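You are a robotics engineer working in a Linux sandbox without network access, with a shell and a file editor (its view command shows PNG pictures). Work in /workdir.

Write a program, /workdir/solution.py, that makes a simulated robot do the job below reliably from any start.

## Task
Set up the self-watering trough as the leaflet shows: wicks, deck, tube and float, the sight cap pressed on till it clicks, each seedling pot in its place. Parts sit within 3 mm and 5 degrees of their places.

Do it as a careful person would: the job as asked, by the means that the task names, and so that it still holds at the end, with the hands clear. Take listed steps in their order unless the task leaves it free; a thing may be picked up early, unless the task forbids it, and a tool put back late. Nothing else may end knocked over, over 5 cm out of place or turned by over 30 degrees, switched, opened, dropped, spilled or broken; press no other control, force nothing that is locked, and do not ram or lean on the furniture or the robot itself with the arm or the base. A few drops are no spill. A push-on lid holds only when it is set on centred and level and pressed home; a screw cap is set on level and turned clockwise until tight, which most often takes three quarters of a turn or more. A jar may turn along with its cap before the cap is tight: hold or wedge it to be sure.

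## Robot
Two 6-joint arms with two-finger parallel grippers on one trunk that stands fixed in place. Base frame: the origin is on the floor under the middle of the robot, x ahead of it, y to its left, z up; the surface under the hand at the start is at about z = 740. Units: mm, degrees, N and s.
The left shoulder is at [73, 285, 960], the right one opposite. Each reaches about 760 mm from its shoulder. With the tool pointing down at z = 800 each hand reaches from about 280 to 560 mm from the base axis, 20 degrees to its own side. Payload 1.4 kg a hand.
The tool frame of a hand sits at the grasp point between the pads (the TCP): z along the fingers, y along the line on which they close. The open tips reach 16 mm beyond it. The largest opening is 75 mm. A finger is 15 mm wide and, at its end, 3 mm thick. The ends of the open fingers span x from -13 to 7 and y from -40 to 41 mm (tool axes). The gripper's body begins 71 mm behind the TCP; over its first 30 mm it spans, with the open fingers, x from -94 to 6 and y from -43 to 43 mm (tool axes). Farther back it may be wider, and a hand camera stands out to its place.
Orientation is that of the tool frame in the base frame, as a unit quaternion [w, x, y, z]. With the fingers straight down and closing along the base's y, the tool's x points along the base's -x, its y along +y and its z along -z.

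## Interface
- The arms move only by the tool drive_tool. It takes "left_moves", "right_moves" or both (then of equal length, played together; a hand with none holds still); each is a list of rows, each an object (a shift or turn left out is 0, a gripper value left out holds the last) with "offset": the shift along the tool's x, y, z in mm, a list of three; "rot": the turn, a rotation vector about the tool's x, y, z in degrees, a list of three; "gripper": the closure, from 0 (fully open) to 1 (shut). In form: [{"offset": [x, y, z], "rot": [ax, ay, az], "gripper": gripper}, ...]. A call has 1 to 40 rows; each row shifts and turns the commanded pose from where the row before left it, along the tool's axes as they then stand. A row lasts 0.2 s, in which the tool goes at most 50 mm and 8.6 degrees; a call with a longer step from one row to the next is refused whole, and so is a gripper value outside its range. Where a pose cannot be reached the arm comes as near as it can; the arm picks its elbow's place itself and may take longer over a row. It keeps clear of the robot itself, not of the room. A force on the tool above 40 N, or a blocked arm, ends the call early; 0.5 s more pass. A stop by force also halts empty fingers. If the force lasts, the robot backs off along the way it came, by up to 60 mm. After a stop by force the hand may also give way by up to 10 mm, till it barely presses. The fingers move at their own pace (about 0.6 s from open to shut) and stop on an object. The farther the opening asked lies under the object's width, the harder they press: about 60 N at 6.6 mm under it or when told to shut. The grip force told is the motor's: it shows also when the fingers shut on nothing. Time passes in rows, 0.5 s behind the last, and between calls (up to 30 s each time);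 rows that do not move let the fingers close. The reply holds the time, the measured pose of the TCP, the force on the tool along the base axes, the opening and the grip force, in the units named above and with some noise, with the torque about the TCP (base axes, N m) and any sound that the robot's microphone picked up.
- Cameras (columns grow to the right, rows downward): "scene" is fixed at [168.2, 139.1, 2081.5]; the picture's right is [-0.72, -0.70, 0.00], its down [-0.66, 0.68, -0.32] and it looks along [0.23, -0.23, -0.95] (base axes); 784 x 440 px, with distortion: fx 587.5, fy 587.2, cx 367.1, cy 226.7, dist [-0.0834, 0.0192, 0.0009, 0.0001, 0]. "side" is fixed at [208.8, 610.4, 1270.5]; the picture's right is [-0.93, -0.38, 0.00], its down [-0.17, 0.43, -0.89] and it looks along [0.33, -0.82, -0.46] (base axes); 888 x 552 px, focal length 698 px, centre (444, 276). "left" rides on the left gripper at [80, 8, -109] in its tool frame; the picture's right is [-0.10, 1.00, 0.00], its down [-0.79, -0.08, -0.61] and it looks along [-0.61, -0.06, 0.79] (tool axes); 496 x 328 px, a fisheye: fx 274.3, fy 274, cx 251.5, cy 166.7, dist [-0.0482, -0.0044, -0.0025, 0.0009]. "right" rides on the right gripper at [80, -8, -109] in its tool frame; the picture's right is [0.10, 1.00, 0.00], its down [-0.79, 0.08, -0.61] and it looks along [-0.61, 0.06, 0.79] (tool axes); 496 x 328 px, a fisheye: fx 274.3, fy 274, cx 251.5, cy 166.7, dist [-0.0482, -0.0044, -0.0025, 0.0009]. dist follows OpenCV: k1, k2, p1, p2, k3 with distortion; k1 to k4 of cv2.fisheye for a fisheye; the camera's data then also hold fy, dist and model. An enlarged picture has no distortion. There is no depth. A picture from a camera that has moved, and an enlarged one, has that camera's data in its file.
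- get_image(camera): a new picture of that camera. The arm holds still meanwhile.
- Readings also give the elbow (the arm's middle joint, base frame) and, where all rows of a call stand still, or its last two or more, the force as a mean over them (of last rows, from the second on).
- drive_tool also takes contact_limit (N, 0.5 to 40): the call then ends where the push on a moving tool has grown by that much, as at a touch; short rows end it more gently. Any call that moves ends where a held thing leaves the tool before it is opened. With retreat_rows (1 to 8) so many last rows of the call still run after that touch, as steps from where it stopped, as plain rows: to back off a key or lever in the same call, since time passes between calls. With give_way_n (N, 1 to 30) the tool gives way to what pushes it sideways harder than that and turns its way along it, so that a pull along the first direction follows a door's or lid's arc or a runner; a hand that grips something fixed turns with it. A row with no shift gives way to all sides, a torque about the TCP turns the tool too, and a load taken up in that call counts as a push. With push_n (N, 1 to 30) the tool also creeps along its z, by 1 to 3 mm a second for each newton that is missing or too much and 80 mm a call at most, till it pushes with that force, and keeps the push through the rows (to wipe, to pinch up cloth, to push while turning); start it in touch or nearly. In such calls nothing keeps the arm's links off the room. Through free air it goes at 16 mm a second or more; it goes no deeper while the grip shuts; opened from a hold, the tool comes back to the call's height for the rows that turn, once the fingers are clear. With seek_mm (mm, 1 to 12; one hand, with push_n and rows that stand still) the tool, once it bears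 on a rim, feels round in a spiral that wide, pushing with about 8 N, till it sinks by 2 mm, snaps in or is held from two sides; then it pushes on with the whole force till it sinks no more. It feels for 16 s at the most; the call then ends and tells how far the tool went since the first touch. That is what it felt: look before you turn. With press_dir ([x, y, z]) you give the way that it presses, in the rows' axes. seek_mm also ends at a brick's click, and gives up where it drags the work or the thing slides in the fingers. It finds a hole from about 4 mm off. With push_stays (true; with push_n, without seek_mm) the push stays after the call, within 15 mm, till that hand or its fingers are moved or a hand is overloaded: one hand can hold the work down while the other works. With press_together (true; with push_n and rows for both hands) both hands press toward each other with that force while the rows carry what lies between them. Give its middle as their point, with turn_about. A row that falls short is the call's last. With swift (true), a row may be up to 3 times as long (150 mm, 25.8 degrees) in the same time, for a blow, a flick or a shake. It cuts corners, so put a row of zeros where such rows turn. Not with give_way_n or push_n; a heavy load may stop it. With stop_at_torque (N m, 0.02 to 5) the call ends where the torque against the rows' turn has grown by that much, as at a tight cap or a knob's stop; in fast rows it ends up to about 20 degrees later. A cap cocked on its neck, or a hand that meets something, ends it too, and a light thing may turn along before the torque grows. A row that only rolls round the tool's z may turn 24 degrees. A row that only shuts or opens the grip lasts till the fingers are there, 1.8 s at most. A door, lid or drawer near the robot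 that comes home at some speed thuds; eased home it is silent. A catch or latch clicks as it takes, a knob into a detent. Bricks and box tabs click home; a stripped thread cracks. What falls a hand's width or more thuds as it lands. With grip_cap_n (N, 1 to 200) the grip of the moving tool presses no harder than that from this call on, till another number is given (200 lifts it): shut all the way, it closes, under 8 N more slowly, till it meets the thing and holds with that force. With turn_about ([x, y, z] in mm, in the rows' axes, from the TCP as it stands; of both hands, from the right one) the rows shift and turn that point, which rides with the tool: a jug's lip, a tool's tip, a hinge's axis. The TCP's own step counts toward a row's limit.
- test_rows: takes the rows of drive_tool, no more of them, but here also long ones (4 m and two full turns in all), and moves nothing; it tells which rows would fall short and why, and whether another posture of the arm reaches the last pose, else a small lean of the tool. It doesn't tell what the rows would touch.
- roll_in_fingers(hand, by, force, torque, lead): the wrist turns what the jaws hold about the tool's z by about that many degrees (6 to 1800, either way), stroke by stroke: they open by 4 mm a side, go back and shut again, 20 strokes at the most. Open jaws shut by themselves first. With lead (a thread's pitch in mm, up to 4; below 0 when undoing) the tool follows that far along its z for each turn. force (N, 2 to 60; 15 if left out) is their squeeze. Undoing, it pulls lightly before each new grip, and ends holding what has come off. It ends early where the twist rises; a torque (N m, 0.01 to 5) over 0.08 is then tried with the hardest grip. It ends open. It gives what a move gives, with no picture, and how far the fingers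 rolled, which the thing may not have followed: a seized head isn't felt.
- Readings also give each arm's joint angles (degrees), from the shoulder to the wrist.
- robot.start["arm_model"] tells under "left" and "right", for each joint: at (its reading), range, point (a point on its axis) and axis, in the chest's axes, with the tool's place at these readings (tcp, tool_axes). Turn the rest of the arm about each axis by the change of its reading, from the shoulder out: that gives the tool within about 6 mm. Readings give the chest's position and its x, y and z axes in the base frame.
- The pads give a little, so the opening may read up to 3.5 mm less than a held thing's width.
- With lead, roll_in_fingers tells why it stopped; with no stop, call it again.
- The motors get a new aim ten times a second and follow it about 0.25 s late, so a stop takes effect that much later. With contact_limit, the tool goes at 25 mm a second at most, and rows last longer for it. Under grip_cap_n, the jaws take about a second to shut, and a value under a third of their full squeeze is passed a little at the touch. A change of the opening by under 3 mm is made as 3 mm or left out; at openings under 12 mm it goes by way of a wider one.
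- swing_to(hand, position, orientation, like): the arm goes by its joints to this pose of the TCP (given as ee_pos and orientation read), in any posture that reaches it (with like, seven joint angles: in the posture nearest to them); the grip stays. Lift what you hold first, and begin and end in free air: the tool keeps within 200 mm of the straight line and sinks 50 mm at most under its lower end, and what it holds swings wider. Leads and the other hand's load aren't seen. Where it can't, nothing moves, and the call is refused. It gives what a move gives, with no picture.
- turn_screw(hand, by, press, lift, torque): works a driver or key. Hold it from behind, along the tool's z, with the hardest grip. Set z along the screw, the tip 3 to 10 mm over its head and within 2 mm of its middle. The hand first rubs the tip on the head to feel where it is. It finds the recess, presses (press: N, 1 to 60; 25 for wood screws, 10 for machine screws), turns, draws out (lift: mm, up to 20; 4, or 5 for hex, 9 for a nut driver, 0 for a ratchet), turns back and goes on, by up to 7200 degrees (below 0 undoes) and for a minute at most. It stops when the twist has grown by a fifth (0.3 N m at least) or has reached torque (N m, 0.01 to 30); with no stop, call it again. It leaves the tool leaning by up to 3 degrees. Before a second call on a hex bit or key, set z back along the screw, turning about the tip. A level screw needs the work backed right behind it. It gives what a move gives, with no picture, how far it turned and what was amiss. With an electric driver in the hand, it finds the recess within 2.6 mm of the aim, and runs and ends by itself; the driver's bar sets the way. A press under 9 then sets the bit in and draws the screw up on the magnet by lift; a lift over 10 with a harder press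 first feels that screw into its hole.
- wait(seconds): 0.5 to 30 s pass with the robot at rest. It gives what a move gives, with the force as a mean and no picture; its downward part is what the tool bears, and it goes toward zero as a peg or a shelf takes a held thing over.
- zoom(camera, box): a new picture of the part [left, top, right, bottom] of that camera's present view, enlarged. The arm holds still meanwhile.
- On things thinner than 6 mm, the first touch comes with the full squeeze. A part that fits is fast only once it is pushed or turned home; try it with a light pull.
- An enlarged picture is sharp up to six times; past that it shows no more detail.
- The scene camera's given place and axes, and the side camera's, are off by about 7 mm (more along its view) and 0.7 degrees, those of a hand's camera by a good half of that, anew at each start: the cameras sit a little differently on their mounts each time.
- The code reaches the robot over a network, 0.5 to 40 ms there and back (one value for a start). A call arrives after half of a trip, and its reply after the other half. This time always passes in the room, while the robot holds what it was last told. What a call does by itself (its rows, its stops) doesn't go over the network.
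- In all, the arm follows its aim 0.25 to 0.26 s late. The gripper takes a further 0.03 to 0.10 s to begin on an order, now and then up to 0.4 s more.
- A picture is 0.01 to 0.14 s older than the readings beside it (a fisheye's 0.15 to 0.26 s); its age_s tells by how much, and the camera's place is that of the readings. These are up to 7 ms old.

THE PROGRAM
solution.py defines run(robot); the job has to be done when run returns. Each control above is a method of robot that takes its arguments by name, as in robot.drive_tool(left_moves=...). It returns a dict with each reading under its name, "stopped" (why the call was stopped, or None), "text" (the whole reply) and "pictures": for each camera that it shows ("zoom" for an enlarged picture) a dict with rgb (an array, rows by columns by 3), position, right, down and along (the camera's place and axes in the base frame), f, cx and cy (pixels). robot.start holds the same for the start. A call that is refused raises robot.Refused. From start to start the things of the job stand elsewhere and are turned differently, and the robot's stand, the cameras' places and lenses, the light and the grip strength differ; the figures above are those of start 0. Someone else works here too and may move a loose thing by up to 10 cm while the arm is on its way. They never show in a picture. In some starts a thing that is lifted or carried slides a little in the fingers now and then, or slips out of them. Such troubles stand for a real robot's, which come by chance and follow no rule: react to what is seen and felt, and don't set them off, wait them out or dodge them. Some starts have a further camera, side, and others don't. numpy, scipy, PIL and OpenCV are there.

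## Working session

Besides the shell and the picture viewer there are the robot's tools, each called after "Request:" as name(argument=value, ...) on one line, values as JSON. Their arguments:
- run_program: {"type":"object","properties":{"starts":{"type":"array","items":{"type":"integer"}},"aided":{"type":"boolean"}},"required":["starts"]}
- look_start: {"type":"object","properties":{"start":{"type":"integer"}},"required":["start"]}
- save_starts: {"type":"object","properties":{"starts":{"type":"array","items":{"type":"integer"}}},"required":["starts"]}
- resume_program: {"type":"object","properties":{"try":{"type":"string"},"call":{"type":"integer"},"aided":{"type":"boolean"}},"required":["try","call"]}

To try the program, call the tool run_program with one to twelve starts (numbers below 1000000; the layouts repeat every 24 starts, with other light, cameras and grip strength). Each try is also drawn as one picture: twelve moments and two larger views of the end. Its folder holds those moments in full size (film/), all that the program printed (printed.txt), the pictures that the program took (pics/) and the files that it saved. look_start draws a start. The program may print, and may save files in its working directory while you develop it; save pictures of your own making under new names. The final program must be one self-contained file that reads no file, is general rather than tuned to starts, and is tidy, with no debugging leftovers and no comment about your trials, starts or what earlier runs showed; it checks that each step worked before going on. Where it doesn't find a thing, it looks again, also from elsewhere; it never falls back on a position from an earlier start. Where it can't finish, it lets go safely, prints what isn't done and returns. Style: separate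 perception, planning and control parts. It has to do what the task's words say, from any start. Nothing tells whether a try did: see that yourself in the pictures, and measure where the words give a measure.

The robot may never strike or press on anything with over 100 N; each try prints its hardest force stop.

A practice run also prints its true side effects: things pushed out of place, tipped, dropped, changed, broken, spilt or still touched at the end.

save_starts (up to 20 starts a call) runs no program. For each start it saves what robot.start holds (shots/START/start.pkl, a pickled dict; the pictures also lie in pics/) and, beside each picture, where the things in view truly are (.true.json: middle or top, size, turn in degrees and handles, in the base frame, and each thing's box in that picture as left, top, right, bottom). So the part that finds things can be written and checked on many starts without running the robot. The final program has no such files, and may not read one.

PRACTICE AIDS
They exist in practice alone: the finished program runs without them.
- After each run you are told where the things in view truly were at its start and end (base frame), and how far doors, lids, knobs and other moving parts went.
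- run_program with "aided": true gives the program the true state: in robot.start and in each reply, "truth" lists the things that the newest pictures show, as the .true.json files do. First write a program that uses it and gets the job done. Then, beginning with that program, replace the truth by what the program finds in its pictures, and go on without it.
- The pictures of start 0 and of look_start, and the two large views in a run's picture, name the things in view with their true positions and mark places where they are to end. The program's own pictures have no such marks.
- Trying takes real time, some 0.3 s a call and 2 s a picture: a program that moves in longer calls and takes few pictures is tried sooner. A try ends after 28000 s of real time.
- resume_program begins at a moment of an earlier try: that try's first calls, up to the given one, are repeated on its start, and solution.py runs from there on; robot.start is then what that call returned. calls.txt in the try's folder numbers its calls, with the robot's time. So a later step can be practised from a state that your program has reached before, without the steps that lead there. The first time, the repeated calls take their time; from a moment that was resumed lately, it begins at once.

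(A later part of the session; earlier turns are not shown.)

```bash
cd /workdir && ls && wc -l src/*.py dev/*.py && cat src/a_geometry.py src/b_parts.py
```

```text
cache
dev
pics
runs
shots
solution.py
src
start0
v
   308 src/a_geometry.py
   234 src/b_parts.py
   191 src/c_edges.py
   148 src/d_belief.py
   328 src/e_survey.py
    73 src/e_teyes.py
   293 src/f_plan.py
    95 src/h_hand.py
   179 src/i_handle.py
    87 src/j_job.py
     4 dev/build.py
    28 dev/cal2.py
    29 dev/calib.py
    13 dev/cat.py
    41 dev/common.py
    37 dev/e_look.py
    16 dev/e_scene.py
    23 dev/e_servo.py
    50 dev/exp_base.py
    57 dev/fing.py
    33 dev/kin.py
    13 dev/layouts.py
     9 dev/leaf.py
    22 dev/leaf2.py
    21 dev/lib.py
    66 dev/log.py
    10 dev/mont.py
    34 dev/pl.py
    32 dev/plotlay.py
    12 dev/rec.py
    17 dev/sv.py
    30 dev/sv2.py
    33 dev/sv3.py
    28 dev/sv4.py
    21 dev/t1.py
    14 dev/t2.py
    20 dev/t3.py
     6 dev/t4.py
    34 dev/t5.py
    31 dev/t6.py
    24 dev/t7.py
     9 dev/t8.py
    13 dev/t9.py
  2766 total
"""Sets up the self-watering trough: wicks, deck, tube, float, sight cap and seedling pots.

Units are mm, N and s; angles are in degrees where they are named, in radians inside twists.
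The file has five parts: geometry and part models, perception, planning, control, and the job.
"""
import functools
import itertools

import cv2
import numpy as np
from scipy import ndimage
from scipy.spatial import ConvexHull
from scipy.spatial.transform import Rotation

# ======================================================================================
# Geometry
# ======================================================================================

UP = np.array([0.0, 0.0, 1.0])
DEG = np.pi / 180


def unit(v):
    v = np.asarray(v, float)
    return v / np.maximum(np.linalg.norm(v, axis=-1, keepdims=True), 1e-12)


def rot(v):
    """Rotation matrix of a rotation vector (radians)."""
    return cv2.Rodrigues(np.asarray(v, float))[0]


def about(axis, angle):
    """Rotation matrices about the x (0), y (1) or z (2) axis for an array of angles."""
    angle = np.asarray(angle, float) * DEG
    i, j = (axis + 1) % 3, (axis + 2) % 3
    R = np.zeros(angle.shape + (3, 3))
    R[..., axis, axis] = 1
    R[..., i, i] = R[..., j, j] = np.cos(angle)
    R[..., j, i], R[..., i, j] = np.sin(angle), -np.sin(angle)
    return R


def rotvec(R):
    return Rotation.from_matrix(R).as_rotvec()


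def frame(R=None, t=(0, 0, 0)):
    """A pose, or an array of poses, as 4 x 4 matrices."""
    R, t = np.eye(3) if R is None else R, np.asarray(t, float)
    T = np.zeros(np.broadcast_shapes(R.shape[:-2], t.shape[:-1]) + (4, 4))
    T[..., :3, :3], T[..., :3, 3], T[..., 3, 3] = R, t, 1
    return T


def inv(T):
    return frame(T[:3, :3].T, -T[:3, :3].T @ T[:3, 3])


def apply(T, X):
    return np.asarray(X, float) @ T[:3, :3].T + T[:3, 3]


def shifted(T, d):
    """The pose T moved by d along the axes that it is given in."""
    return frame(T[..., :3, :3], T[..., :3, 3] + d)


def twisted(T, d):
    """The pose T shifted by d[:3] and turned by d[3:], both along its own axes."""
    return T @ frame(rot(d[3:]), d[:3])


def twist_between(A, B):
    D = inv(A) @ B
    return np.r_[D[:3, 3], rotvec(D[:3, :3])]


def adjoint(T):
    """Takes a twist along the axes of T to the axes of the frame that T is given in."""
    R = T[:3, :3]
    return np.block([[R, np.cross(T[:3, 3], R.T).T], [np.zeros((3, 3)), R]])


def variances(shift, turn):
    """Covariance of a twist from its standard deviations in mm and degrees."""
    return np.diag(np.r_[np.broadcast_to(shift, 3), np.broadcast_to(turn, 3) * DEG] ** 2)


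def level_variances(T, shift, turn):
    """The same for deviations along the base's axes, as a twist of the pose T."""
    R = np.kron(np.eye(2), T[:3, :3].T)
    return R @ variances(shift, turn) @ R.T


def blend(A, B, s):
    return twisted(A, s * twist_between(A, B))


def flat_pose(x, y, z, yaw=0.0):
    return frame(about(2, yaw), (x, y, z))


def heading(v):
    return np.arctan2(v[1], v[0]) / DEG


def direction(angle):
    return np.array([np.cos(angle * DEG), np.sin(angle * DEG), 0.0])


def wrap(angle):
    return (angle + 180) % 360 - 180


def angle_between(a, b):
    return np.arccos(np.clip(unit(a) @ unit(b), -1, 1)) / DEG


def turn_onto(a, b):
    """The smallest rotation that takes direction a to direction b."""
    return rot(unit(np.cross(a, b)) * angle_between(a, b) * DEG)


def tool_rotation(azimuth, tilt):
    """Fingers down and closing level; the hand's camera faces `azimuth`, the tips lean that way by `tilt`."""
    return about(2, azimuth) @ about(1, -np.asarray(tilt)) @ np.diag([-1.0, 1.0, -1.0])


def hull(points):
    """Planes (outward normal, offset) of the convex hull of the points."""
    return np.unique(np.round(ConvexHull(points).equations, 5), axis=0)


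def box(xs, ys, zs):
    return hull(list(itertools.product(xs, ys, zs)))


def ring_points(r, z, x=0.0, n=20):
    a = np.arange(n) * 2 * np.pi / n
    return np.c_[x + r * np.cos(a), r * np.sin(a), np.full(n, z)]


def drum(r0, z0, r1, z1, x=0.0):
    return hull(np.vstack([ring_points(r0, z0, x), ring_points(r1, z1, x)]))


def ray_span(planes, start, step, grow):
    """Where the rays start + s * step enter and leave a convex solid that is grown by `grow`."""
    gap = grow - (start @ planes[:, :3].T + planes[:, 3])
    rate = step @ planes[:, :3].T
    rate = np.where(np.abs(rate) < 1e-9, 1e-9, rate)
    s = gap / rate
    return np.where(rate < 0, s, -np.inf).max(1), np.where(rate > 0, s, np.inf).min(1)


class Arm:
    """Kinematics of one arm. Joint angles turn the same way for both arms here."""

    SHOULDER, UPPER, FORE, WRIST = (20, 0, 0), (0, 0, 264), (245, 0, 60), (0, 0, -74)
    TOOL = np.array([44.0, 0.0, 166.3])
    FLIP = np.diag([-1.0, 1.0, -1.0])

    def __init__(self, model, chest):
        self.base = np.array([*model["point"][0][:2], model["point"][1][2]]) + chest
        self.sign = np.sign(model["axis"][0][2])
        self.limits = np.sort([self.angles(end) for end in np.array(model["range"]).T], axis=0)

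    def angles(self, reading):
        q = np.asarray(reading, float)[[0, 1, 3, 4, 5, 6]] - (0, 0, 0, 0, 90, 0)
        return q * (self.sign, 1, 1, 1, self.sign, self.sign)

    def chain(self, q):
        """The tool's pose, and a point and the axis of each joint."""
        turn = about(2, q[..., 0])
        pitch = turn @ about(1, q[..., 1] + q[..., 2] + q[..., 3] - 180)
        shoulder = self.base + turn @ self.SHOULDER
        elbow = shoulder + turn @ about(1, q[..., 1]) @ self.UPPER
        bend = elbow + turn @ about(1, q[..., 1] + q[..., 2] - 90) @ self.FORE
        wrist = bend + pitch @ self.WRIST
        R = pitch @ about(0, -q[..., 4]) @ about(2, -q[..., 5]) @ self.FLIP
        points = [np.broadcast_to(self.base, wrist.shape), shoulder, elbow, bend, wrist, wrist]
        axes = [turn[..., 2], turn[..., 1], turn[..., 1], turn[..., 1], -pitch[..., 0], R[..., 2]]
        return frame(R, wrist + R @ self.TOOL), np.stack(points, -2), np.stack(axes, -2)

    def pose(self, q):
        return self.chain(np.asarray(q, float))[0]

    def jacobian(self, q):
        """The tool's twist, along its own axes, for a degree of each joint."""
        T, points, axes = self.chain(q)
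        return np.vstack([T[:3, :3].T @ np.cross(axes, T[:3, 3] - points).T, T[:3, :3].T @ axes.T]) * DEG

    def solve(self, T):
        """Joint angles for tool poses, and how many degrees they keep from the limits (below 0: out of reach)."""
        R = T[..., :3, :3]
        wrist = T[..., :3, 3] - R @ self.TOOL - self.base
        q1 = np.arctan2(wrist[..., 1], wrist[..., 0]) / DEG
        M = about(2, -q1) @ R @ self.FLIP
        pitch = np.arctan2(M[..., 0, 2], M[..., 2, 2]) / DEG
        q5 = np.arcsin(np.clip(M[..., 1, 2], -1, 1)) / DEG
        q6 = -np.arctan2(M[..., 1, 0], M[..., 1, 1]) / DEG
        link = about(1, pitch) @ self.WRIST
        r = np.hypot(wrist[..., 0], wrist[..., 1]) - self.SHOULDER[0] - link[..., 0]
        z = wrist[..., 2] - link[..., 2]
        upper, fore, span = self.UPPER[2], np.linalg.norm(self.FORE), np.hypot(r, z)
        bent = np.arccos(np.clip((span ** 2 - upper ** 2 - fore ** 2) / (2 * upper * fore), -1, 1))
        q2 = (np.arctan2(r, z) - np.arctan2(fore * np.sin(bent), upper + fore * np.cos(bent))) / DEG
        q3 = (bent + np.arctan2(self.FORE[2], self.FORE[0])) / DEG
        q = np.stack([q1, q2, q3, pitch + 180 - q2 - q3, q5, q6], -1)
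        slack = np.minimum(q - self.limits[0], self.limits[1] - q).min(-1)
        return q, np.minimum(slack, (upper + fore - span - 3) / 2)


class Shape:
    """A rigid thing: convex solids with holes, and the edges by which it is seen.

    An edge's cue is a weighting of log red, green and blue that is higher on the edge's
    `inside`; a cue of zeros stands for a change of any kind. An edge with a `facing`
    counts only for cameras on that side of it.
    """

    def __init__(self):
        self.solids = []
        self.cones = []
        self.edges = np.zeros((0, 15))
        self.centre, self.radius = np.zeros(3), 0.0

    def solid(self, planes, *holes):
        self.solids.append((planes, holes))
        return self

    def bound(self, centre, radius):
        self.centre, self.radius = np.array(centre, float), radius
        return self

    def _add(self, points, *rest):
        parts = [np.broadcast_to(np.asarray(a, float), points.shape) for a in (points, *rest)]
        self.edges = np.vstack([self.edges, np.hstack(parts)])

    def line(self, a, b, inside, cue, step=6.0, facing=(0, 0, 0)):
        a, b = np.array(a, float), np.array(b, float)
        n = max(2, int(round(np.linalg.norm(b - a) / step)))
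        self._add(a + np.outer((np.arange(n) + 0.5) / n, b - a), unit(b - a), inside, cue, facing)

    def rectangle(self, hx, hy, z, inside, cue, step=6.0, facing=(0, 0)):
        """A level rectangle; `inside` and `facing` are given as (outward, upward)."""
        for out, half, spacing in (((0, hy, 0), (hx, 0, 0), step), ((hx, 0, 0), (0, hy, 0), step / 2)):
            for middle in (np.array(out), -np.array(out)):
                sides = [unit(middle) * v[0] + UP * v[1] for v in (inside, facing)]
                self.line(middle - half + UP * z, middle + half + UP * z, sides[0], cue, spacing, sides[1])

    def circle(self, r, z, inside, cue, x=0.0, n=24, facing=(0, 0)):
        """A level circle; `inside` and `facing` are given as (outward, upward)."""
        out = ring_points(1.0, 0.0, n=n)
        self._add(out * r + (x, 0, z), np.cross(UP, out), out * inside[0] + UP * inside[1], cue,
                  out * facing[0] + UP * facing[1])

    def turned(self, profile, cue, *holes):
        """A body of revolution with the (radius, height) corners given from below, seen by its outline."""
        corners = np.array([(0, profile[0][1]), *profile, (0, profile[-1][1])], float)
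        runs = unit(np.diff(corners, axis=0))
        normals = runs[:, ::-1] * (1, -1)
        for (r0, z0), (r1, z1) in zip(profile, profile[1:]):
            if z1 > z0:
                self.solid(drum(r0, z0, r1, z1), *holes)
                self.cones.append((r0, z0, r1, z1, np.array(cue, float), int(np.clip((z1 - z0) / 2, 1, 14))))
        for (r, z), below, above, run in zip(profile, normals, normals[1:], runs[1:]):
            if below @ run < 0:
                for away in (below, above):
                    self.circle(r, z, -below - above, cue, n=int(np.clip(3 * r, 24, 48)), facing=-away)
        return self

    def edges_from(self, eye):
        """Edge samples as rows (point, tangent, inside, cue) for a camera at `eye`."""
        rows = [self.edges[((eye - self.edges[:, :3]) * self.edges[:, 12:]).sum(1) >= 0, :12]]
        for r0, z0, r1, z1, cue, n in self.cones:
            slope = (r1 - r0) / (z1 - z0)
            c = (r0 + slope * (eye[2] - z0)) / max(np.hypot(eye[0], eye[1]), 1e-6)
            if abs(c) >= 0.98:
                continue
            s = (np.arange(n)[:, None] + 0.5) / n
            for side in (1, -1):
                out = direction(heading(eye) + side * np.arccos(c) / DEG)
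                points = out * (r0 + s * (r1 - r0)) + UP * (z0 + s * (z1 - z0))
                rows.append(np.hstack([points, np.tile(np.r_[unit(out * slope + UP), -out, cue], (n, 1))]))
        return np.vstack(rows)

    def hides(self, points, eye, grow):
        """Which of the points the shape hides from the eye (both in the shape's frame)."""
        step = eye - points
        s = np.clip(((self.centre - points) * step).sum(1) / (step * step).sum(1), 0, 1)
        near = np.linalg.norm(points + s[:, None] * step - self.centre, axis=1) < self.radius + max(grow, 0)
        hidden = np.zeros(len(points), bool)
        for planes, holes in self.solids:
            k = np.flatnonzero(near & ~hidden)
            if not len(k):
                break
            a, b = ray_span(planes, points[k], step[k], grow)
            a, b = np.maximum(a, 0), np.minimum(b, 1)
            hit = a < b
            for hole in holes:
                c, d = ray_span(hole, points[k], step[k], -grow)
                hit &= (c > a) | (d < b)
            hidden[k] = hit
        return hidden


# ======================================================================================
# Models of the parts and of the hand
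# ======================================================================================

TABLE = 740.0
ANY = np.zeros(3)
LIGHT = np.ones(3) / 3
RED = np.array([1.0, -0.7, -0.3])
WOOD = np.array([0.6, 0.2, -0.8])
POT_CUES = {"pink": (1.0, -1.3, 0.3), "yellow": (0.4, 0.4, -0.8), "blue": (-0.9, 0.0, 0.9)}

WICK_SEATS = (-98.0, -40.0, 40.0)        # along the trough, whose +x end takes the tube
TUBE_SEAT = 98.0
POT_SEATS = {"pink": -98.0, "yellow": -40.0, "blue": 40.0}      # as the leaflet shows them
FLOOR, SOCKET_TOP, LEDGE, RIM = 8.4, 18.4, 50.0, 62.0
PLATE = 4.0                              # the deck's thickness
LEAFLET_DEPTH, LEAFLET_TOP = 134.0, 265.0
FINGER = [(16, -5, 2.6), (1.5, -18, 5.3), (-12, -30, 7.6), (-37.5, -57, 18.3), (-57, -92, 26)]    # z, back edge, thickness


def trough_shape():
    s = Shape().bound((0, 0, 31), 145)
    s.solid(box((-134, 134), (-39, 39), (1, LEDGE - 0.5)), box((-127.1, 127.1), (-32.1, 32.1), (FLOOR - 0.1, 70)))
    flare = [(i * x, j * y, z) for i in (1, -1) for j in (1, -1) for x, y, z in ((129.3, 34.3, 46), (133.6, 38.6, 66))]
    s.solid(box((-134, 134), (-39, 39), (LEDGE - 0.5, RIM - 0.7)), hull(flare))
    s.rectangle(133.8, 38.8, RIM - 0.8, (-1, -1), ANY, facing=(-1, 0))
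    s.rectangle(132.3, 37.3, RIM - 0.3, (1, 0), LIGHT, facing=(1, -0.25))
    s.rectangle(127.05, 32.1, LEDGE - 0.4, (1, 0), LIGHT, 9, facing=(-1, 0))
    s.rectangle(129.95, 35.1, LEDGE + 0.1, (-1, 0), LIGHT, 9, facing=(-1, 0))
    s.rectangle(126.6, 31.85, FLOOR, (-1, 0), LIGHT, 9, facing=(-1, 0))
    for i, j in itertools.product((1, -1), repeat=2):
        for away in ((-i, 0, 0), (0, -j, 0)):
            s.line((134.2 * i, 39.1 * j, 6), (134.2 * i, 39.1 * j, 58), (-i, -j, 0), ANY, facing=away)
    for x, inner in [(x, 8.95) for x in WICK_SEATS] + [(TUBE_SEAT, 13.85)]:
        s.solid(drum(inner + 2.3, FLOOR, inner + 2.3, SOCKET_TOP, x), drum(inner + 0.2, 0, inner + 0.2, 30, x))
        s.circle(inner, SOCKET_TOP, (1, 0), LIGHT, x, 16, facing=(-1, 0.1))
        s.circle(inner + 2.45, SOCKET_TOP, (-1, 0), LIGHT, x, 16, facing=(1, 0))
    return s


def deck_shape():
    holes = [(x, 21.25) for x in WICK_SEATS] + [(TUBE_SEAT, 12.85)]
    s = Shape().bound((0, 0, 10), 136)
    s.solid(box((-129, 129), (-34, 34), (0, PLATE)), *[drum(r + 0.2, -2, r + 0.2, 8, x) for x, r in holes])
    s.solid(box((-6, 6), (-16, 16), (0, 29)))
    s.rectangle(129, 34.05, PLATE, (-1, 0), LIGHT, 8)
    for x, r in holes:
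        s.circle(r, PLATE, (1, 0), LIGHT, x, 32)
    return s


def block_shape():
    s = Shape().bound((0, 0, 8), 120).solid(box((-115, 115), (-22, 22), (0, 17)))
    s.rectangle(115, 22, 17, (-1, 0), WOOD, facing=(-1, 0))
    s.rectangle(115, 22, 0, (-1, 1), WOOD, facing=(1, 0))
    return s


def leaflet_shape():
    """The leaning card, from the middle of its lower edge on; x runs along that edge."""
    corners = [(-210, 0, 1), (210, 0, 1), (210, LEAFLET_DEPTH, LEAFLET_TOP), (-210, LEAFLET_DEPTH, LEAFLET_TOP)]
    s = Shape().bound((0, 67, 132), 260).solid(hull(corners + [(x, y + 2, z - 1) for x, y, z in corners]))
    for a, b, inside, step in ((0, 1, (0, 1, 0), 7), (1, 2, (-1, 0, 0), 12), (3, 0, (1, 0, 0), 12)):
        s.line(corners[a], corners[b], inside, ANY, step)
    return s


def wick_shape():
    return Shape().bound((0, 0, 18), 20).turned([(5.4, 0), (7, 2.8), (7, 33.2), (5.4, 36)], RED)


def tube_shape():
    s = Shape().bound((0, 0, 35), 38).turned([(12, 0), (12, 70)], ANY, drum(9.1, -2, 9.1, 72))
    for z, face in ((0, -1), (70, 1)):
        s.circle(8.85, z, (1, 0), LIGHT, n=32, facing=(0, face))
    s.circle(12, 70, (-1, 0), ANY, n=32, facing=(1, 0))
    return s


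def float_shape(p=dict(b=8, bz=22, bz2=25, s=2.87, h=6.45, hz0=58.8, hz=65.2, hz2=84.9, e=4, top=88, b0=6, b0z=2)):
    s = Shape().bound((0, 0, 44), 46)
    s.turned([(p['b0'], 0), (p['b'], p['b0z']), (p['b'], p['bz']), (p['s'], p['bz2'])], ANY)
    s.turned([(p['s'], p['bz2']), (p['s'], p['hz0']), (p['h'], p['hz']), (p['h'], p['hz2']), (p['e'], p['top'])], RED)
    return s


def cap_shape(line):
    """The collar and the two rings on the glass, which look `line` mm wide."""
    s = Shape().bound((0, 0, 25), 30).turned([(15, 0), (15, 10.95)], ANY, drum(12, -2, 12, 20))
    s.circle(12.23, 0, (1, 0), LIGHT, n=32, facing=(0, -1))
    for z, side in itertools.product((25.2, 41.1), (1, -1)):
        s.circle(13.25, z + side * line / 2, (0, side), LIGHT, n=32, facing=(1, 0))
    if line > 2:
        s.cones.append((13.25, 14, 13.25, 48, ANY, 10))
    return s


def pot_shape(colour):
    s = Shape().bound((0, 0, 25), 36).turned([(17.2, 0), (19.7, 30), (25, 30), (25, 50.1)], POT_CUES[colour])
    s.circle(25, 50.1, (-1, 0), LIGHT, n=32, facing=(1, 0))
    s.circle(22.93, 50.1, (1, 0), LIGHT, n=32, facing=(-1, 0))
    return s


def finger_outline(gap):
    """The fingers' dark outline as the hand's camera sees it, in the tool frame."""
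    lines = [((5.84, 2.9, 14.5), (5.78, 6.86, -7.5), (0, -1, 0), 0), ((6.12, 9.34, -16.5), (6.06, 18.24, -37.5), (0, -1, 0), 0),
             ((6.5, 0.3, 14.0), (6.5, 1.5, 14.0), (-1, 0, -1), 0), ((-17.9, 0.12, 1.5), (-44.1, 1.9, -27.5), (0, 1, 0), 30),
             ((-5.4, 0.12, 15.0), (-11.8, 0.12, 8.5), (0, 1, 0), 30), ((3.5, 0.12, 15.6), (-3.5, 0.12, 15.6), (0, 1, 0), 60)]
    s = Shape()
    for side, (a, b, inside, least_gap) in itertools.product((1, -1), lines):
        if gap > least_gap:
            ends = (np.array([a, b]) + (0, gap / 2, 0)) * (1, side, 1)
            s.line(*ends, np.array(inside) * (1, side, 1), -LIGHT, min(2.0, np.linalg.norm(ends[1] - ends[0]) / 4))
    return s


def finger_points(gap, side):
    """Corners of one finger's convex pieces in the tool frame."""
    pieces = [[(x, y, z) for z, back, thick in part for x in (6.3, back) for y in (0, thick)]
              for part in (FINGER[:3], FINGER[2:])]
    return [(np.array(piece, float) + (0, gap / 2, 0)) * (1, side, 1) for piece in pieces]


@functools.lru_cache(None)
def hand_shape(gap):
    s = Shape().bound((-40, 0, -60), 150)
    for side in (1, -1):
        for piece in finger_points(gap, side):
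            s.solid(hull(piece))
    return s.solid(box((-94, 8), (-46, 46), (-101, -56)))


def hand_balls(gap):
    """Balls (x, y, z, radius) in the tool frame that outline the fingers, the body and the camera."""
    z, back, thick = np.array(FINGER).T
    balls = []
    for level in (16, 11, 6, 1, -5, -11, -17, -23, -30, -37, -44, -51, -57):
        x0, y1 = np.interp(-level, -z, back), np.interp(-level, -z, thick)
        across = np.linspace(x0, 6.3, int(np.ceil((6.3 - x0) / 12)) + 1)
        corners = [(x, y1) for x in across] + [(x0, 0), (6.3, 0)]
        balls += [(x, side * (gap / 2 + y), level, max(0, -level - 20) / 12) for x, y in corners for side in (1, -1)]
    balls += [(x, y, -76, 17) for x in (-82, -56, -30, -4) for y in (-32, 0, 32)]
    balls += [(x, 0, -117, 12) for x in (5, 25, 45, 62)] + [(85, -7, -116, 21), (85, 7, -116, 21)]
    return np.array(balls + [(-44, 0, -110, 34), (-44, 0, -160, 36)], float)


class Grasp:
    """A way to hold a part: the tool's pose in the part's frame and the width between the pads."""

    PAD = np.array([0.0, 0.0, 10.0])      # the middle of the pads' bearing part, in the tool frame

    def __init__(self, R, height, width, penalty):
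        self.pose, self.width, self.penalty = frame(R, height * UP - R @ self.PAD), width, penalty


def side_grasps(height, width, tilts, best=20, penalty=0.0, azimuths=(0,)):
    return [Grasp(tool_rotation(azimuth, tilt), height, width, penalty + ((abs(tilt) - best) / 25) ** 2)
            for azimuth in azimuths for tilt in tilts]


def end_grasps(length, penalty):
    """For a part that lies: a pad on each of its ends."""
    return [Grasp(about(0, turn), length / 2, length, penalty) for turn in (90, -90)]


class Kind:
    """What the program knows of a sort of part.

    `steps` are the (radius, top) of a round part, which may spin freely about its axis;
    `slabs` are the (x, y, half length, half width, top) of the others.
    """

    def __init__(self, name, shape, grasps=(), steps=(), slabs=(), squeeze=15, reversible=False, two_ended=False, far_shape=None):
        self.name, self.shape, self.grasps, self.squeeze = name, shape, grasps, squeeze
        self.steps, self.slabs = steps, slabs
        self.reversible, self.two_ended = reversible, two_ended      # either end will do; the ends look nearly alike
        self.round, self.far_shape, self.screen, self.evidence = bool(steps), far_shape or shape, shape, 0.4
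        self.height = max(row[-1] for row in steps or slabs)
        self.radius = max(r for r, _ in steps) if steps else max(np.hypot(abs(x) + a, abs(y) + b) for x, y, a, b, _ in slabs)

    def turned_round(self, T):
        """The pose T with the part's ends changed over, by half a turn about the upright through its middle."""
        middle = frame(None, apply(T, UP * self.height / 2))
        return middle @ frame(about(2, 180)) @ inv(middle) @ T

    def prisms(self, T):
        """Upright prisms (x, y, yaw, half length, half width, rounding, top) that enclose the part at pose T."""
        rows = [(*apply(T, (x, y, 0))[:2], heading(T[:3, 0]), a, b, 0, T[2, 3] + top) for x, y, a, b, top in self.slabs]
        lean = np.hypot(*T[:2, 2])
        for r, top in self.steps:
            ends = apply(T, [(0, 0, 0), (0, 0, top)])
            half = max(top * lean / 2 - 0.6 * r * lean, 0)
            rows.append((*ends.mean(0)[:2], heading(T[:3, 2]), half, 0, r, ends[:, 2].max() + r * lean))
        return rows

    def corners(self):
        """Points whose hull encloses the part."""
        if self.round:
            return np.vstack([ring_points(r, z, n=12) for r, top in self.steps for z in (0, top)])
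        return np.array([(x + i * a, y + j * b, z) for x, y, a, b, top in self.slabs
                         for i in (1, -1) for j in (1, -1) for z in (0, top)], float)

    def balls(self):
        """Balls that outline the part in its own frame."""
        if self.round:
            r, top = self.steps[0]
            return np.array([(0, 0, z, r) for z in np.linspace(r, max(top - r, r), 5)], float)
        _, _, a, b, _ = self.slabs[0]
        return np.array([(x, y, 3, 3) for x in np.linspace(3 - a, a - 3, 19) for y in np.linspace(3 - b, b - 3, 5)])


UPRIGHT = (0, 8, 15, 22, 29, 35, 40, 45, 50, 55)
WALLS = [(0, 0, 135, 40, SOCKET_TOP)] + [
    wall for s in (1, -1) for wall in ((0, 38 * s, 135, 2, RIM), (133 * s, 0, 2, 40, RIM),
                                       (0, 36 * s, 135, 4, LEDGE), (131 * s, 0, 4, 40, LEDGE))]
TROUGH = Kind("trough", trough_shape(), slabs=WALLS, two_ended=True)
LEAFLET = Kind("leaflet", leaflet_shape(), slabs=[(0, 67, 210, 67, 0), (0, LEAFLET_DEPTH, 210, 0, LEAFLET_TOP)])
BLOCK = Kind("parts block", block_shape(), slabs=[(0, 0, 115, 22, 17)])
WICK = Kind("wick", wick_shape(), side_grasps(22, 14, UPRIGHT) + side_grasps(28, 14, UPRIGHT, penalty=0.7)
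            + side_grasps(31, 14, UPRIGHT[4:], penalty=3),
            steps=[(7, 36)], reversible=True)
DECK = Kind("deck", deck_shape(), side_grasps(16, 12, UPRIGHT, azimuths=(90, -90))
            + side_grasps(17, 32, (-15, 0, 10, 20, 30, 40), 10, 1.5, (0, 180)),
            slabs=[(0, 0, 129, 34, PLATE), (0, 0, 6, 16, 29)], squeeze=40, two_ended=True)
TUBE = Kind("tube", tube_shape(), side_grasps(58, 24, UPRIGHT), steps=[(12, 70)], squeeze=25, reversible=True)
FLOAT = Kind("float", float_shape(), side_grasps(76, 13, UPRIGHT), steps=[(8, 88)])
CAP = Kind("sight cap", cap_shape(0.74), side_grasps(28, 26.5, UPRIGHT + (60, 65, 70), 35) + end_grasps(50, 2)
           + side_grasps(38, 26.5, (45, 50, 55), 35, 0.5) + side_grasps(28, 26.5, (90, 105, 120, 130, 140, -45, -60, -75, -90, -105, -120), 90, 0.5),
           steps=[(15, 50)], squeeze=35, two_ended=True, far_shape=cap_shape(3.4))
POTS = {colour: Kind(colour + " pot", pot_shape(colour), side_grasps(43, 50, UPRIGHT), steps=[(25, 50), (20, 94)], squeeze=20)
        for colour in POT_SEATS}
```

```bash
cd /workdir && cat src/c_edges.py src/d_belief.py
```

```text
# ======================================================================================
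# Perception: fitting a shape's edges to a picture
# ======================================================================================

class View:
    """An enlarged (pinhole) picture and the pose of its camera as the robot tells it."""

    def __init__(self, picture):
        self.rgb = np.asarray(picture["rgb"])
        self.f, self.centre = picture["f"], np.array([picture["cx"], picture["cy"]]) - 0.5
        self.told = camera_pose(picture)
        self.size = np.array(self.rgb.shape[1::-1])
        self.log = np.log(self.rgb.astype(np.float32) + 20)
        self._slopes = {}

    def project(self, X):
        return self.centre + self.f * X[..., :2] / np.maximum(X[..., 2:], 1.0)

    def rays(self, pixels):
        pixels = np.asarray(pixels, float)
        return np.concatenate([(pixels - self.centre) / self.f, np.ones(pixels.shape[:-1] + (1,))], -1)

    def holds(self, pixels, border=3):
        return ((pixels >= border) & (pixels <= self.size - 1 - border)).all(-1)

    def slopes(self, blur):
        """Gradients of the log colours, scaled so that a step gives its height."""
        if blur not in self._slopes:
            soft = cv2.GaussianBlur(self.log, (0, 0), blur)
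            gain = np.sqrt(2 * np.pi * (blur ** 2 + 0.8)) / 8
            self._slopes[blur] = [cv2.Sobel(soft, -1, dx, 1 - dx, scale=gain) for dx in (1, 0)]
        return self._slopes[blur]

    def response(self, pixels, normals, cues, blur):
        """The strength of the expected edge at the pixels; the last axes run over the edge samples."""
        at = np.ascontiguousarray(pixels, np.float32).reshape(-1, len(normals), 2)
        gx, gy = (cv2.remap(g, at, None, cv2.INTER_LINEAR) for g in self.slopes(blur))
        n, cues = normals.astype(np.float32), cues.astype(np.float32)
        across = gx * n[:, :1] + gy * n[:, 1:]
        along = gy * n[:, :1] - gx * n[:, 1:]
        signed = np.einsum("mnc,nc->mn", across, cues) - 0.6 * np.abs(np.einsum("mnc,nc->mn", along, cues))
        free = ~cues.any(1)
        if free.any():
            power = [np.sqrt(np.einsum("mnc,mnc->mn", g[:, free], g[:, free]) / 3) for g in (across, along)]
            signed[:, free] = power[0] - 0.8 * power[1]
        return signed


def camera_pose(picture):
    axes = np.array([picture[k] for k in ("right", "down", "along")], float).T
    return frame(Rotation.from_matrix(axes).as_matrix(), picture["position"])


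class Samples:
    """The visible edge samples of a shape at the pose T (in the camera's frame)."""

    def __init__(self, view, shape, T, screens):
        eye = inv(T)[:3, 3]
        rows = shape.edges_from(eye)
        X = apply(T, rows[:, :3])
        keep = (X[:, 2] > 20) & view.holds(view.project(X))
        keep[keep] = ~shape.hides(rows[keep, :3], eye, -0.25)
        unscreened = keep.sum()
        for other, pose, grow in screens:
            back = inv(pose)
            keep[keep] = ~other.hides(apply(back, X[keep]), back[:3, 3], grow)
        self.seen = keep.sum() / max(unscreened, 1)
        rows, X = rows[keep], X[keep]
        pixels = view.project(X)
        tangent = view.project(X + 0.1 * rows[:, 3:6] @ T[:3, :3].T) - pixels
        normals = unit(tangent[:, ::-1] * (1, -1))
        inside = ((view.project(X + 0.1 * unit(rows[:, 6:9]) @ T[:3, :3].T) - pixels) * normals).sum(1)
        scale = 0.1 * view.f / X[:, 2]
        clear = (np.abs(inside) > 0.12 * scale) & (np.linalg.norm(tangent, axis=1) > 0.1 * scale)
        self.points, self.cues, self.pixels = rows[clear, :3], rows[clear, 9:], pixels[clear]
        self.normals = (normals * np.sign(inside)[:, None])[clear]
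        X = X[clear]
        self.scale = view.f / X[:, 2]
        moves = [np.broadcast_to(a, X.shape) for a in T[:3, :3].T]
        moves += [np.cross(a, X - T[:3, 3]) for a in T[:3, :3].T]
        moves = np.stack(moves, -1)
        self.jacobian = (moves[:, :2] - (X[:, :2] / X[:, 2:])[:, :, None] * moves[:, 2:]) * self.scale[:, None, None]

    def __len__(self):
        return len(self.points)


class Fit:
    """A shape's pose in a picture: the twist from `pose` that the edges ask for is inv(info) @ pull."""

    def __init__(self, pose, info, pull, samples, found, score):
        self.pose, self.info, self.pull = pose, info, pull
        self.count, self.seen = len(samples), samples.seen      # edge samples, and the share that nothing screens
        self.found, self.score = found, score                   # the share that lies on edges, and how well

    def blurred(self, covariance):
        """The same fit, trusted no further than this covariance."""
        soften = np.linalg.inv(np.eye(6) + self.info @ covariance)
        self.info, self.pull = soften @ self.info, soften @ self.pull
        return self

    def surprise(self, T, covariance):
        """The squared distance, in standard deviations, from an expected pose."""
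        pull = self.info @ twist_between(T, self.pose) + self.pull
        step = np.linalg.solve(np.eye(6) + self.info @ covariance, pull)
        return step @ covariance @ step


def saturate(response):
    return response / (np.abs(response) + 0.15)


def search_poses(view, shape, T, root, screens, rng):
    """Annealed random search round T; `root` is the square root of the twist's covariance."""
    samples = Samples(view, shape, T, screens)
    if len(samples) < 8:
        return []
    some = rng.permutation(len(samples))[:140]
    points, normals, cues = samples.points[some], samples.normals[some], samples.cues[some]
    spread = np.sqrt(np.mean(np.sum((samples.jacobian[some] @ root) ** 2, axis=(1, 2))))
    if spread < 1.5:
        return [T]
    extent = np.linalg.norm(samples.pixels.std(0))
    _, gains, axes = np.linalg.svd((samples.jacobian[some] @ root).reshape(-1, 6), full_matrices=False)
    gains = gains / np.sqrt(len(some))
    blurs = [b for b in (12, 8, 5, 3, 2) if b <= max(2, min(spread / 1.5, extent / 4))]
    z = rng.standard_normal((int(np.clip(60 * (spread / blurs[0]) ** 2, 1000, 6000)), 6)) * 1.3
    z[0] = 0
    for blur in blurs[:1] + blurs + [2]:
        d = z @ root.T
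        local = points @ Rotation.from_rotvec(d[:, 3:]).as_matrix().transpose(0, 2, 1) + d[:, None, :3]
        score = saturate(view.response(view.project(apply(T, local)), normals, cues, blur)).mean(1)
        order = np.argsort(0.004 * (z ** 2).sum(1) - score)
        best = z[order[:40]]
        jitter = np.minimum(0.5, 0.7 * blur / np.maximum(gains, 1e-6))
        z = np.vstack([best, np.repeat(best, 20, 0) + (rng.standard_normal((800, 6)) * jitter) @ axes])
    chosen = []
    for candidate in best:
        if all(np.linalg.norm(gains * (axes @ (candidate - c))) > 2.0 for c in chosen):
            chosen.append(candidate)
    return [twisted(T, root @ c) for c in chosen[:3]]


def edge_offsets(view, samples, reach):
    """For each sample the offset (px) along its normal to the likeliest edge, and that edge's strength."""
    steps = np.arange(-reach, reach + 0.25, 0.5)
    at = samples.pixels + steps[:, None, None] * samples.normals
    tangents = samples.normals[:, ::-1] * (1, -1)
    profile = sum(view.response(at + s * tangents, samples.normals, samples.cues, 0.8) for s in (-1.5, 0, 1.5)) / 3
    peak = np.zeros(profile.shape, bool)
    peak[1:-1] = (profile[1:-1] >= profile[:-2]) & (profile[1:-1] > profile[2:])
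    worth = np.where(peak, profile, 0) * np.exp(-1.5 * (steps / reach) ** 2)[:, None]
    k, n = np.clip(worth.argmax(0), 1, len(steps) - 2), np.arange(len(samples))
    before, top, after = profile[k - 1, n], profile[k, n], profile[k + 1, n]
    fraction = np.clip((after - before) / np.maximum(2 * (2 * top - before - after), 1e-6), -0.5, 0.5)
    return steps[k] + 0.5 * fraction, np.where(peak[k, n], np.maximum(top, 0), 0)


def refine_pose(view, shape, T, prior, prior_info, screens):
    """Robust least squares on the edges, from the pose T on."""
    for reach in (6, 4, 3, 3):
        samples = Samples(view, shape, T, screens)
        if len(samples) < 8:
            return None
        offsets, strength = edge_offsets(view, samples, reach)
        A = np.einsum("ni,nik->nk", samples.normals, samples.jacobian)
        noise = np.hypot(0.35, 0.12 * samples.scale)
        trust = np.clip((strength - 0.03) / 0.08, 0, 1)
        back, d = twist_between(T, prior), np.zeros(6)
        for width in (reach / 1.5, reach / 2.5, reach / 3.5, reach / 3.5):
            weight = trust / noise ** 2 / (1 + ((offsets - A @ d) / np.maximum(width, 1.5 * noise)) ** 2) ** 2
            weight *= min(1.0, 40 / len(samples))
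            info = A.T @ (A * weight[:, None])
            d = np.linalg.solve(info + prior_info, A.T @ (weight * offsets) + prior_info @ back)
        T, left = twisted(T, d), offsets - A @ d
    close = np.exp(-0.5 * (left / (2 * noise)) ** 2)
    found = float(np.mean((np.abs(left) < 2.5 * noise) & (trust > 0.4)))
    back = twist_between(T, prior)
    score = float(np.mean(close * saturate(strength))) - 0.002 * back @ prior_info @ back
    return Fit(T, info, A.T @ (weight * left), samples, found, score)


def fit_shape(view, shape, T, covariance, screens=()):
    """The best fit of a shape that is expected at T (camera frame) with this covariance of its twist."""
    covariance = covariance + np.diag([1e-4] * 3 + [1e-8] * 3)
    root, prior_info = np.linalg.cholesky(covariance), np.linalg.inv(covariance)
    starts = search_poses(view, shape, T, root, screens, np.random.default_rng(0))
    fits = [refine_pose(view, shape, start, T, prior_info, screens) for start in starts]
    return max((f for f in fits if f), key=lambda f: f.score, default=None)


# ======================================================================================
# Perception: one joint estimate of where the parts, the cameras and the hands truly are
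# ======================================================================================

class Belief:
    """The covariance of all estimated frames, as in an extended Kalman filter."""

    def __init__(self):
        self.P = np.zeros((0, 0))
        self.nodes = []

    def add(self, node, covariance):
        n = len(self.P)
        node.at = slice(n, n + len(covariance))
        self.P = np.pad(self.P, (0, len(covariance)))
        self.P[node.at, node.at] = covariance
        self.nodes.append(node)

    def relation(self, viewer, node):
        """The node's pose in the viewer's frame, and how its twist depends on the state."""
        T = inv(viewer.pose) @ node.pose
        return T, node.jacobian() - adjoint(inv(T)) @ viewer.jacobian()

    def expect(self, viewer, node):
        T, G = self.relation(viewer, node)
        return T, G @ self.P @ G.T

    def update(self, viewer, node, fit):
        total = np.zeros(len(self.P))
        for _ in range(3):
            T, G = self.relation(viewer, node)
            gain = self.P @ G.T @ np.linalg.inv(np.eye(6) + fit.info @ G @ self.P @ G.T)
            step = gain @ (fit.info @ (twist_between(T, fit.pose) + G @ total) + fit.pull) - total
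            total += step
            for other in self.nodes:
                other.correct(step[other.at])
        self.P -= gain @ fit.info @ G @ self.P
        self.P = (self.P + self.P.T) / 2


class Node:
    """An uncertain frame that rides on its parent (None: the base frame)."""

    def __init__(self, belief, parent, local, covariance):
        self.belief, self.parent, self.local = belief, parent, local
        belief.add(self, covariance)

    @property
    def pose(self):
        return self.parent.pose @ self.local if self.parent else self.local

    def jacobian(self):
        J = adjoint(inv(self.local)) @ self.parent.jacobian() if self.parent else np.zeros((6, len(self.belief.P)))
        J[:, self.at] = np.eye(6)
        return J

    def correct(self, step):
        self.local = twisted(self.local, step)

    def put(self, parent, local, covariance):
        """Start the estimate afresh."""
        self.parent, self.local = parent, local
        self.belief.P[self.at, :] = self.belief.P[:, self.at] = 0
        self.doubt(covariance)

    def doubt(self, covariance):
        self.belief.P[self.at, self.at] += covariance


class ToolNode:
    """A hand's true tool frame: the readings plus a lasting offset and a changing play in each joint."""

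    OFFSET = np.array([1.2, 1.5, 1.5, 2.0, 2.0, 2.0])
    PLAY = np.array([0.2, 0.15, 0.2, 0.4, 0.4, 0.5])

    def __init__(self, belief, arm, told, q):
        self.belief, self.arm, self.told, self.q = belief, arm, told, q
        self.state = np.zeros(12)
        belief.add(self, np.diag(np.r_[self.OFFSET, self.PLAY] ** 2))

    @property
    def error(self):
        return self.state[:6] + self.state[6:]

    @property
    def pose(self):
        return self.told @ inv(self.arm.pose(self.q)) @ self.arm.pose(self.q + self.error)

    def jacobian(self):
        J = np.zeros((6, len(self.belief.P)))
        J[:, self.at] = np.tile(self.arm.jacobian(self.q + self.error), 2)
        return J

    def correct(self, step):
        self.state += step

    def moved(self, told, q):
        travel = np.abs(q - self.q)
        keep = np.r_[np.ones(6), np.exp(-(travel + 0.1 * travel.max() + 0.05) / 1.5)]
        drift = np.minimum(travel.max(), 30) / 30 * (0.25 * self.PLAY) ** 2
        P = self.belief.P
        P[self.at, :] *= keep[:, None]
        P[:, self.at] *= keep
        P[self.at, self.at] += np.diag(np.r_[drift, (1 - keep[6:] ** 2) * self.PLAY ** 2])
        self.state *= keep
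        self.told, self.q = told, q

    def told_for(self, pose):
        """What the readings will be when the tool truly is at this pose."""
        q = self.arm.solve(pose)[0]
        return pose @ inv(self.arm.pose(q)) @ self.arm.pose(q - self.error)


class Camera(Node):
    """A camera, with the lens of its plain picture for aiming enlarged ones."""

    def __init__(self, robot, name, belief, tool=None):
        self.robot, self.name, self.lens = robot, name, robot.start["pictures"][name]
        self.size = np.array(np.shape(self.lens["rgb"])[1::-1])
        self.mount = inv(tool.told) @ camera_pose(self.lens) if tool else camera_pose(self.lens)
        spread = variances((3, 3, 5.5), 0.3) if tool else variances((7, 7, 12), 0.7)
        super().__init__(belief, tool, self.mount, spread)

    def lens_pixels(self, X):
        """Where points (camera frame) lie in the plain picture."""
        k, r = self.lens.get("dist", np.zeros(4)), np.maximum(np.hypot(X[:, 0], X[:, 1]), 1e-9)
        a = np.arctan2(r, X[:, 2]) if self.lens.get("model") == "fisheye" else r / X[:, 2]
        a = a * (1 + k[0] * a ** 2 + k[1] * a ** 4)
        return self.lens["f"] * X[:, :2] * (a / r)[:, None] + (self.lens["cx"], self.lens["cy"])

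    def zoom(self, low, high):
        low = np.clip(low, 0, self.size - 40)
        high = np.clip(high, low + 40, self.size)
        reply = self.robot.zoom(camera=self.name, box=[int(v) for v in (*low, *high)])
        view = View(reply["pictures"]["zoom"])
        if self.parent:
            self.parent.told = view.told @ inv(self.mount)
        return view

    def look_at(self, points, margin):
        """An enlarged picture of these points (base frame) and `margin` mm round them."""
        X = apply(inv(self.pose), points)
        X = np.vstack([X + margin * np.array(d) for d in ((1, 0, 0), (-1, 0, 0), (0, 1, 0), (0, -1, 0))])
        X[:, 2] = np.maximum(X[:, 2], np.abs(X[:, :2]).max(1) / 1.3)
        pixels = self.lens_pixels(X)
        return self.zoom(pixels.min(0), pixels.max(0))
```

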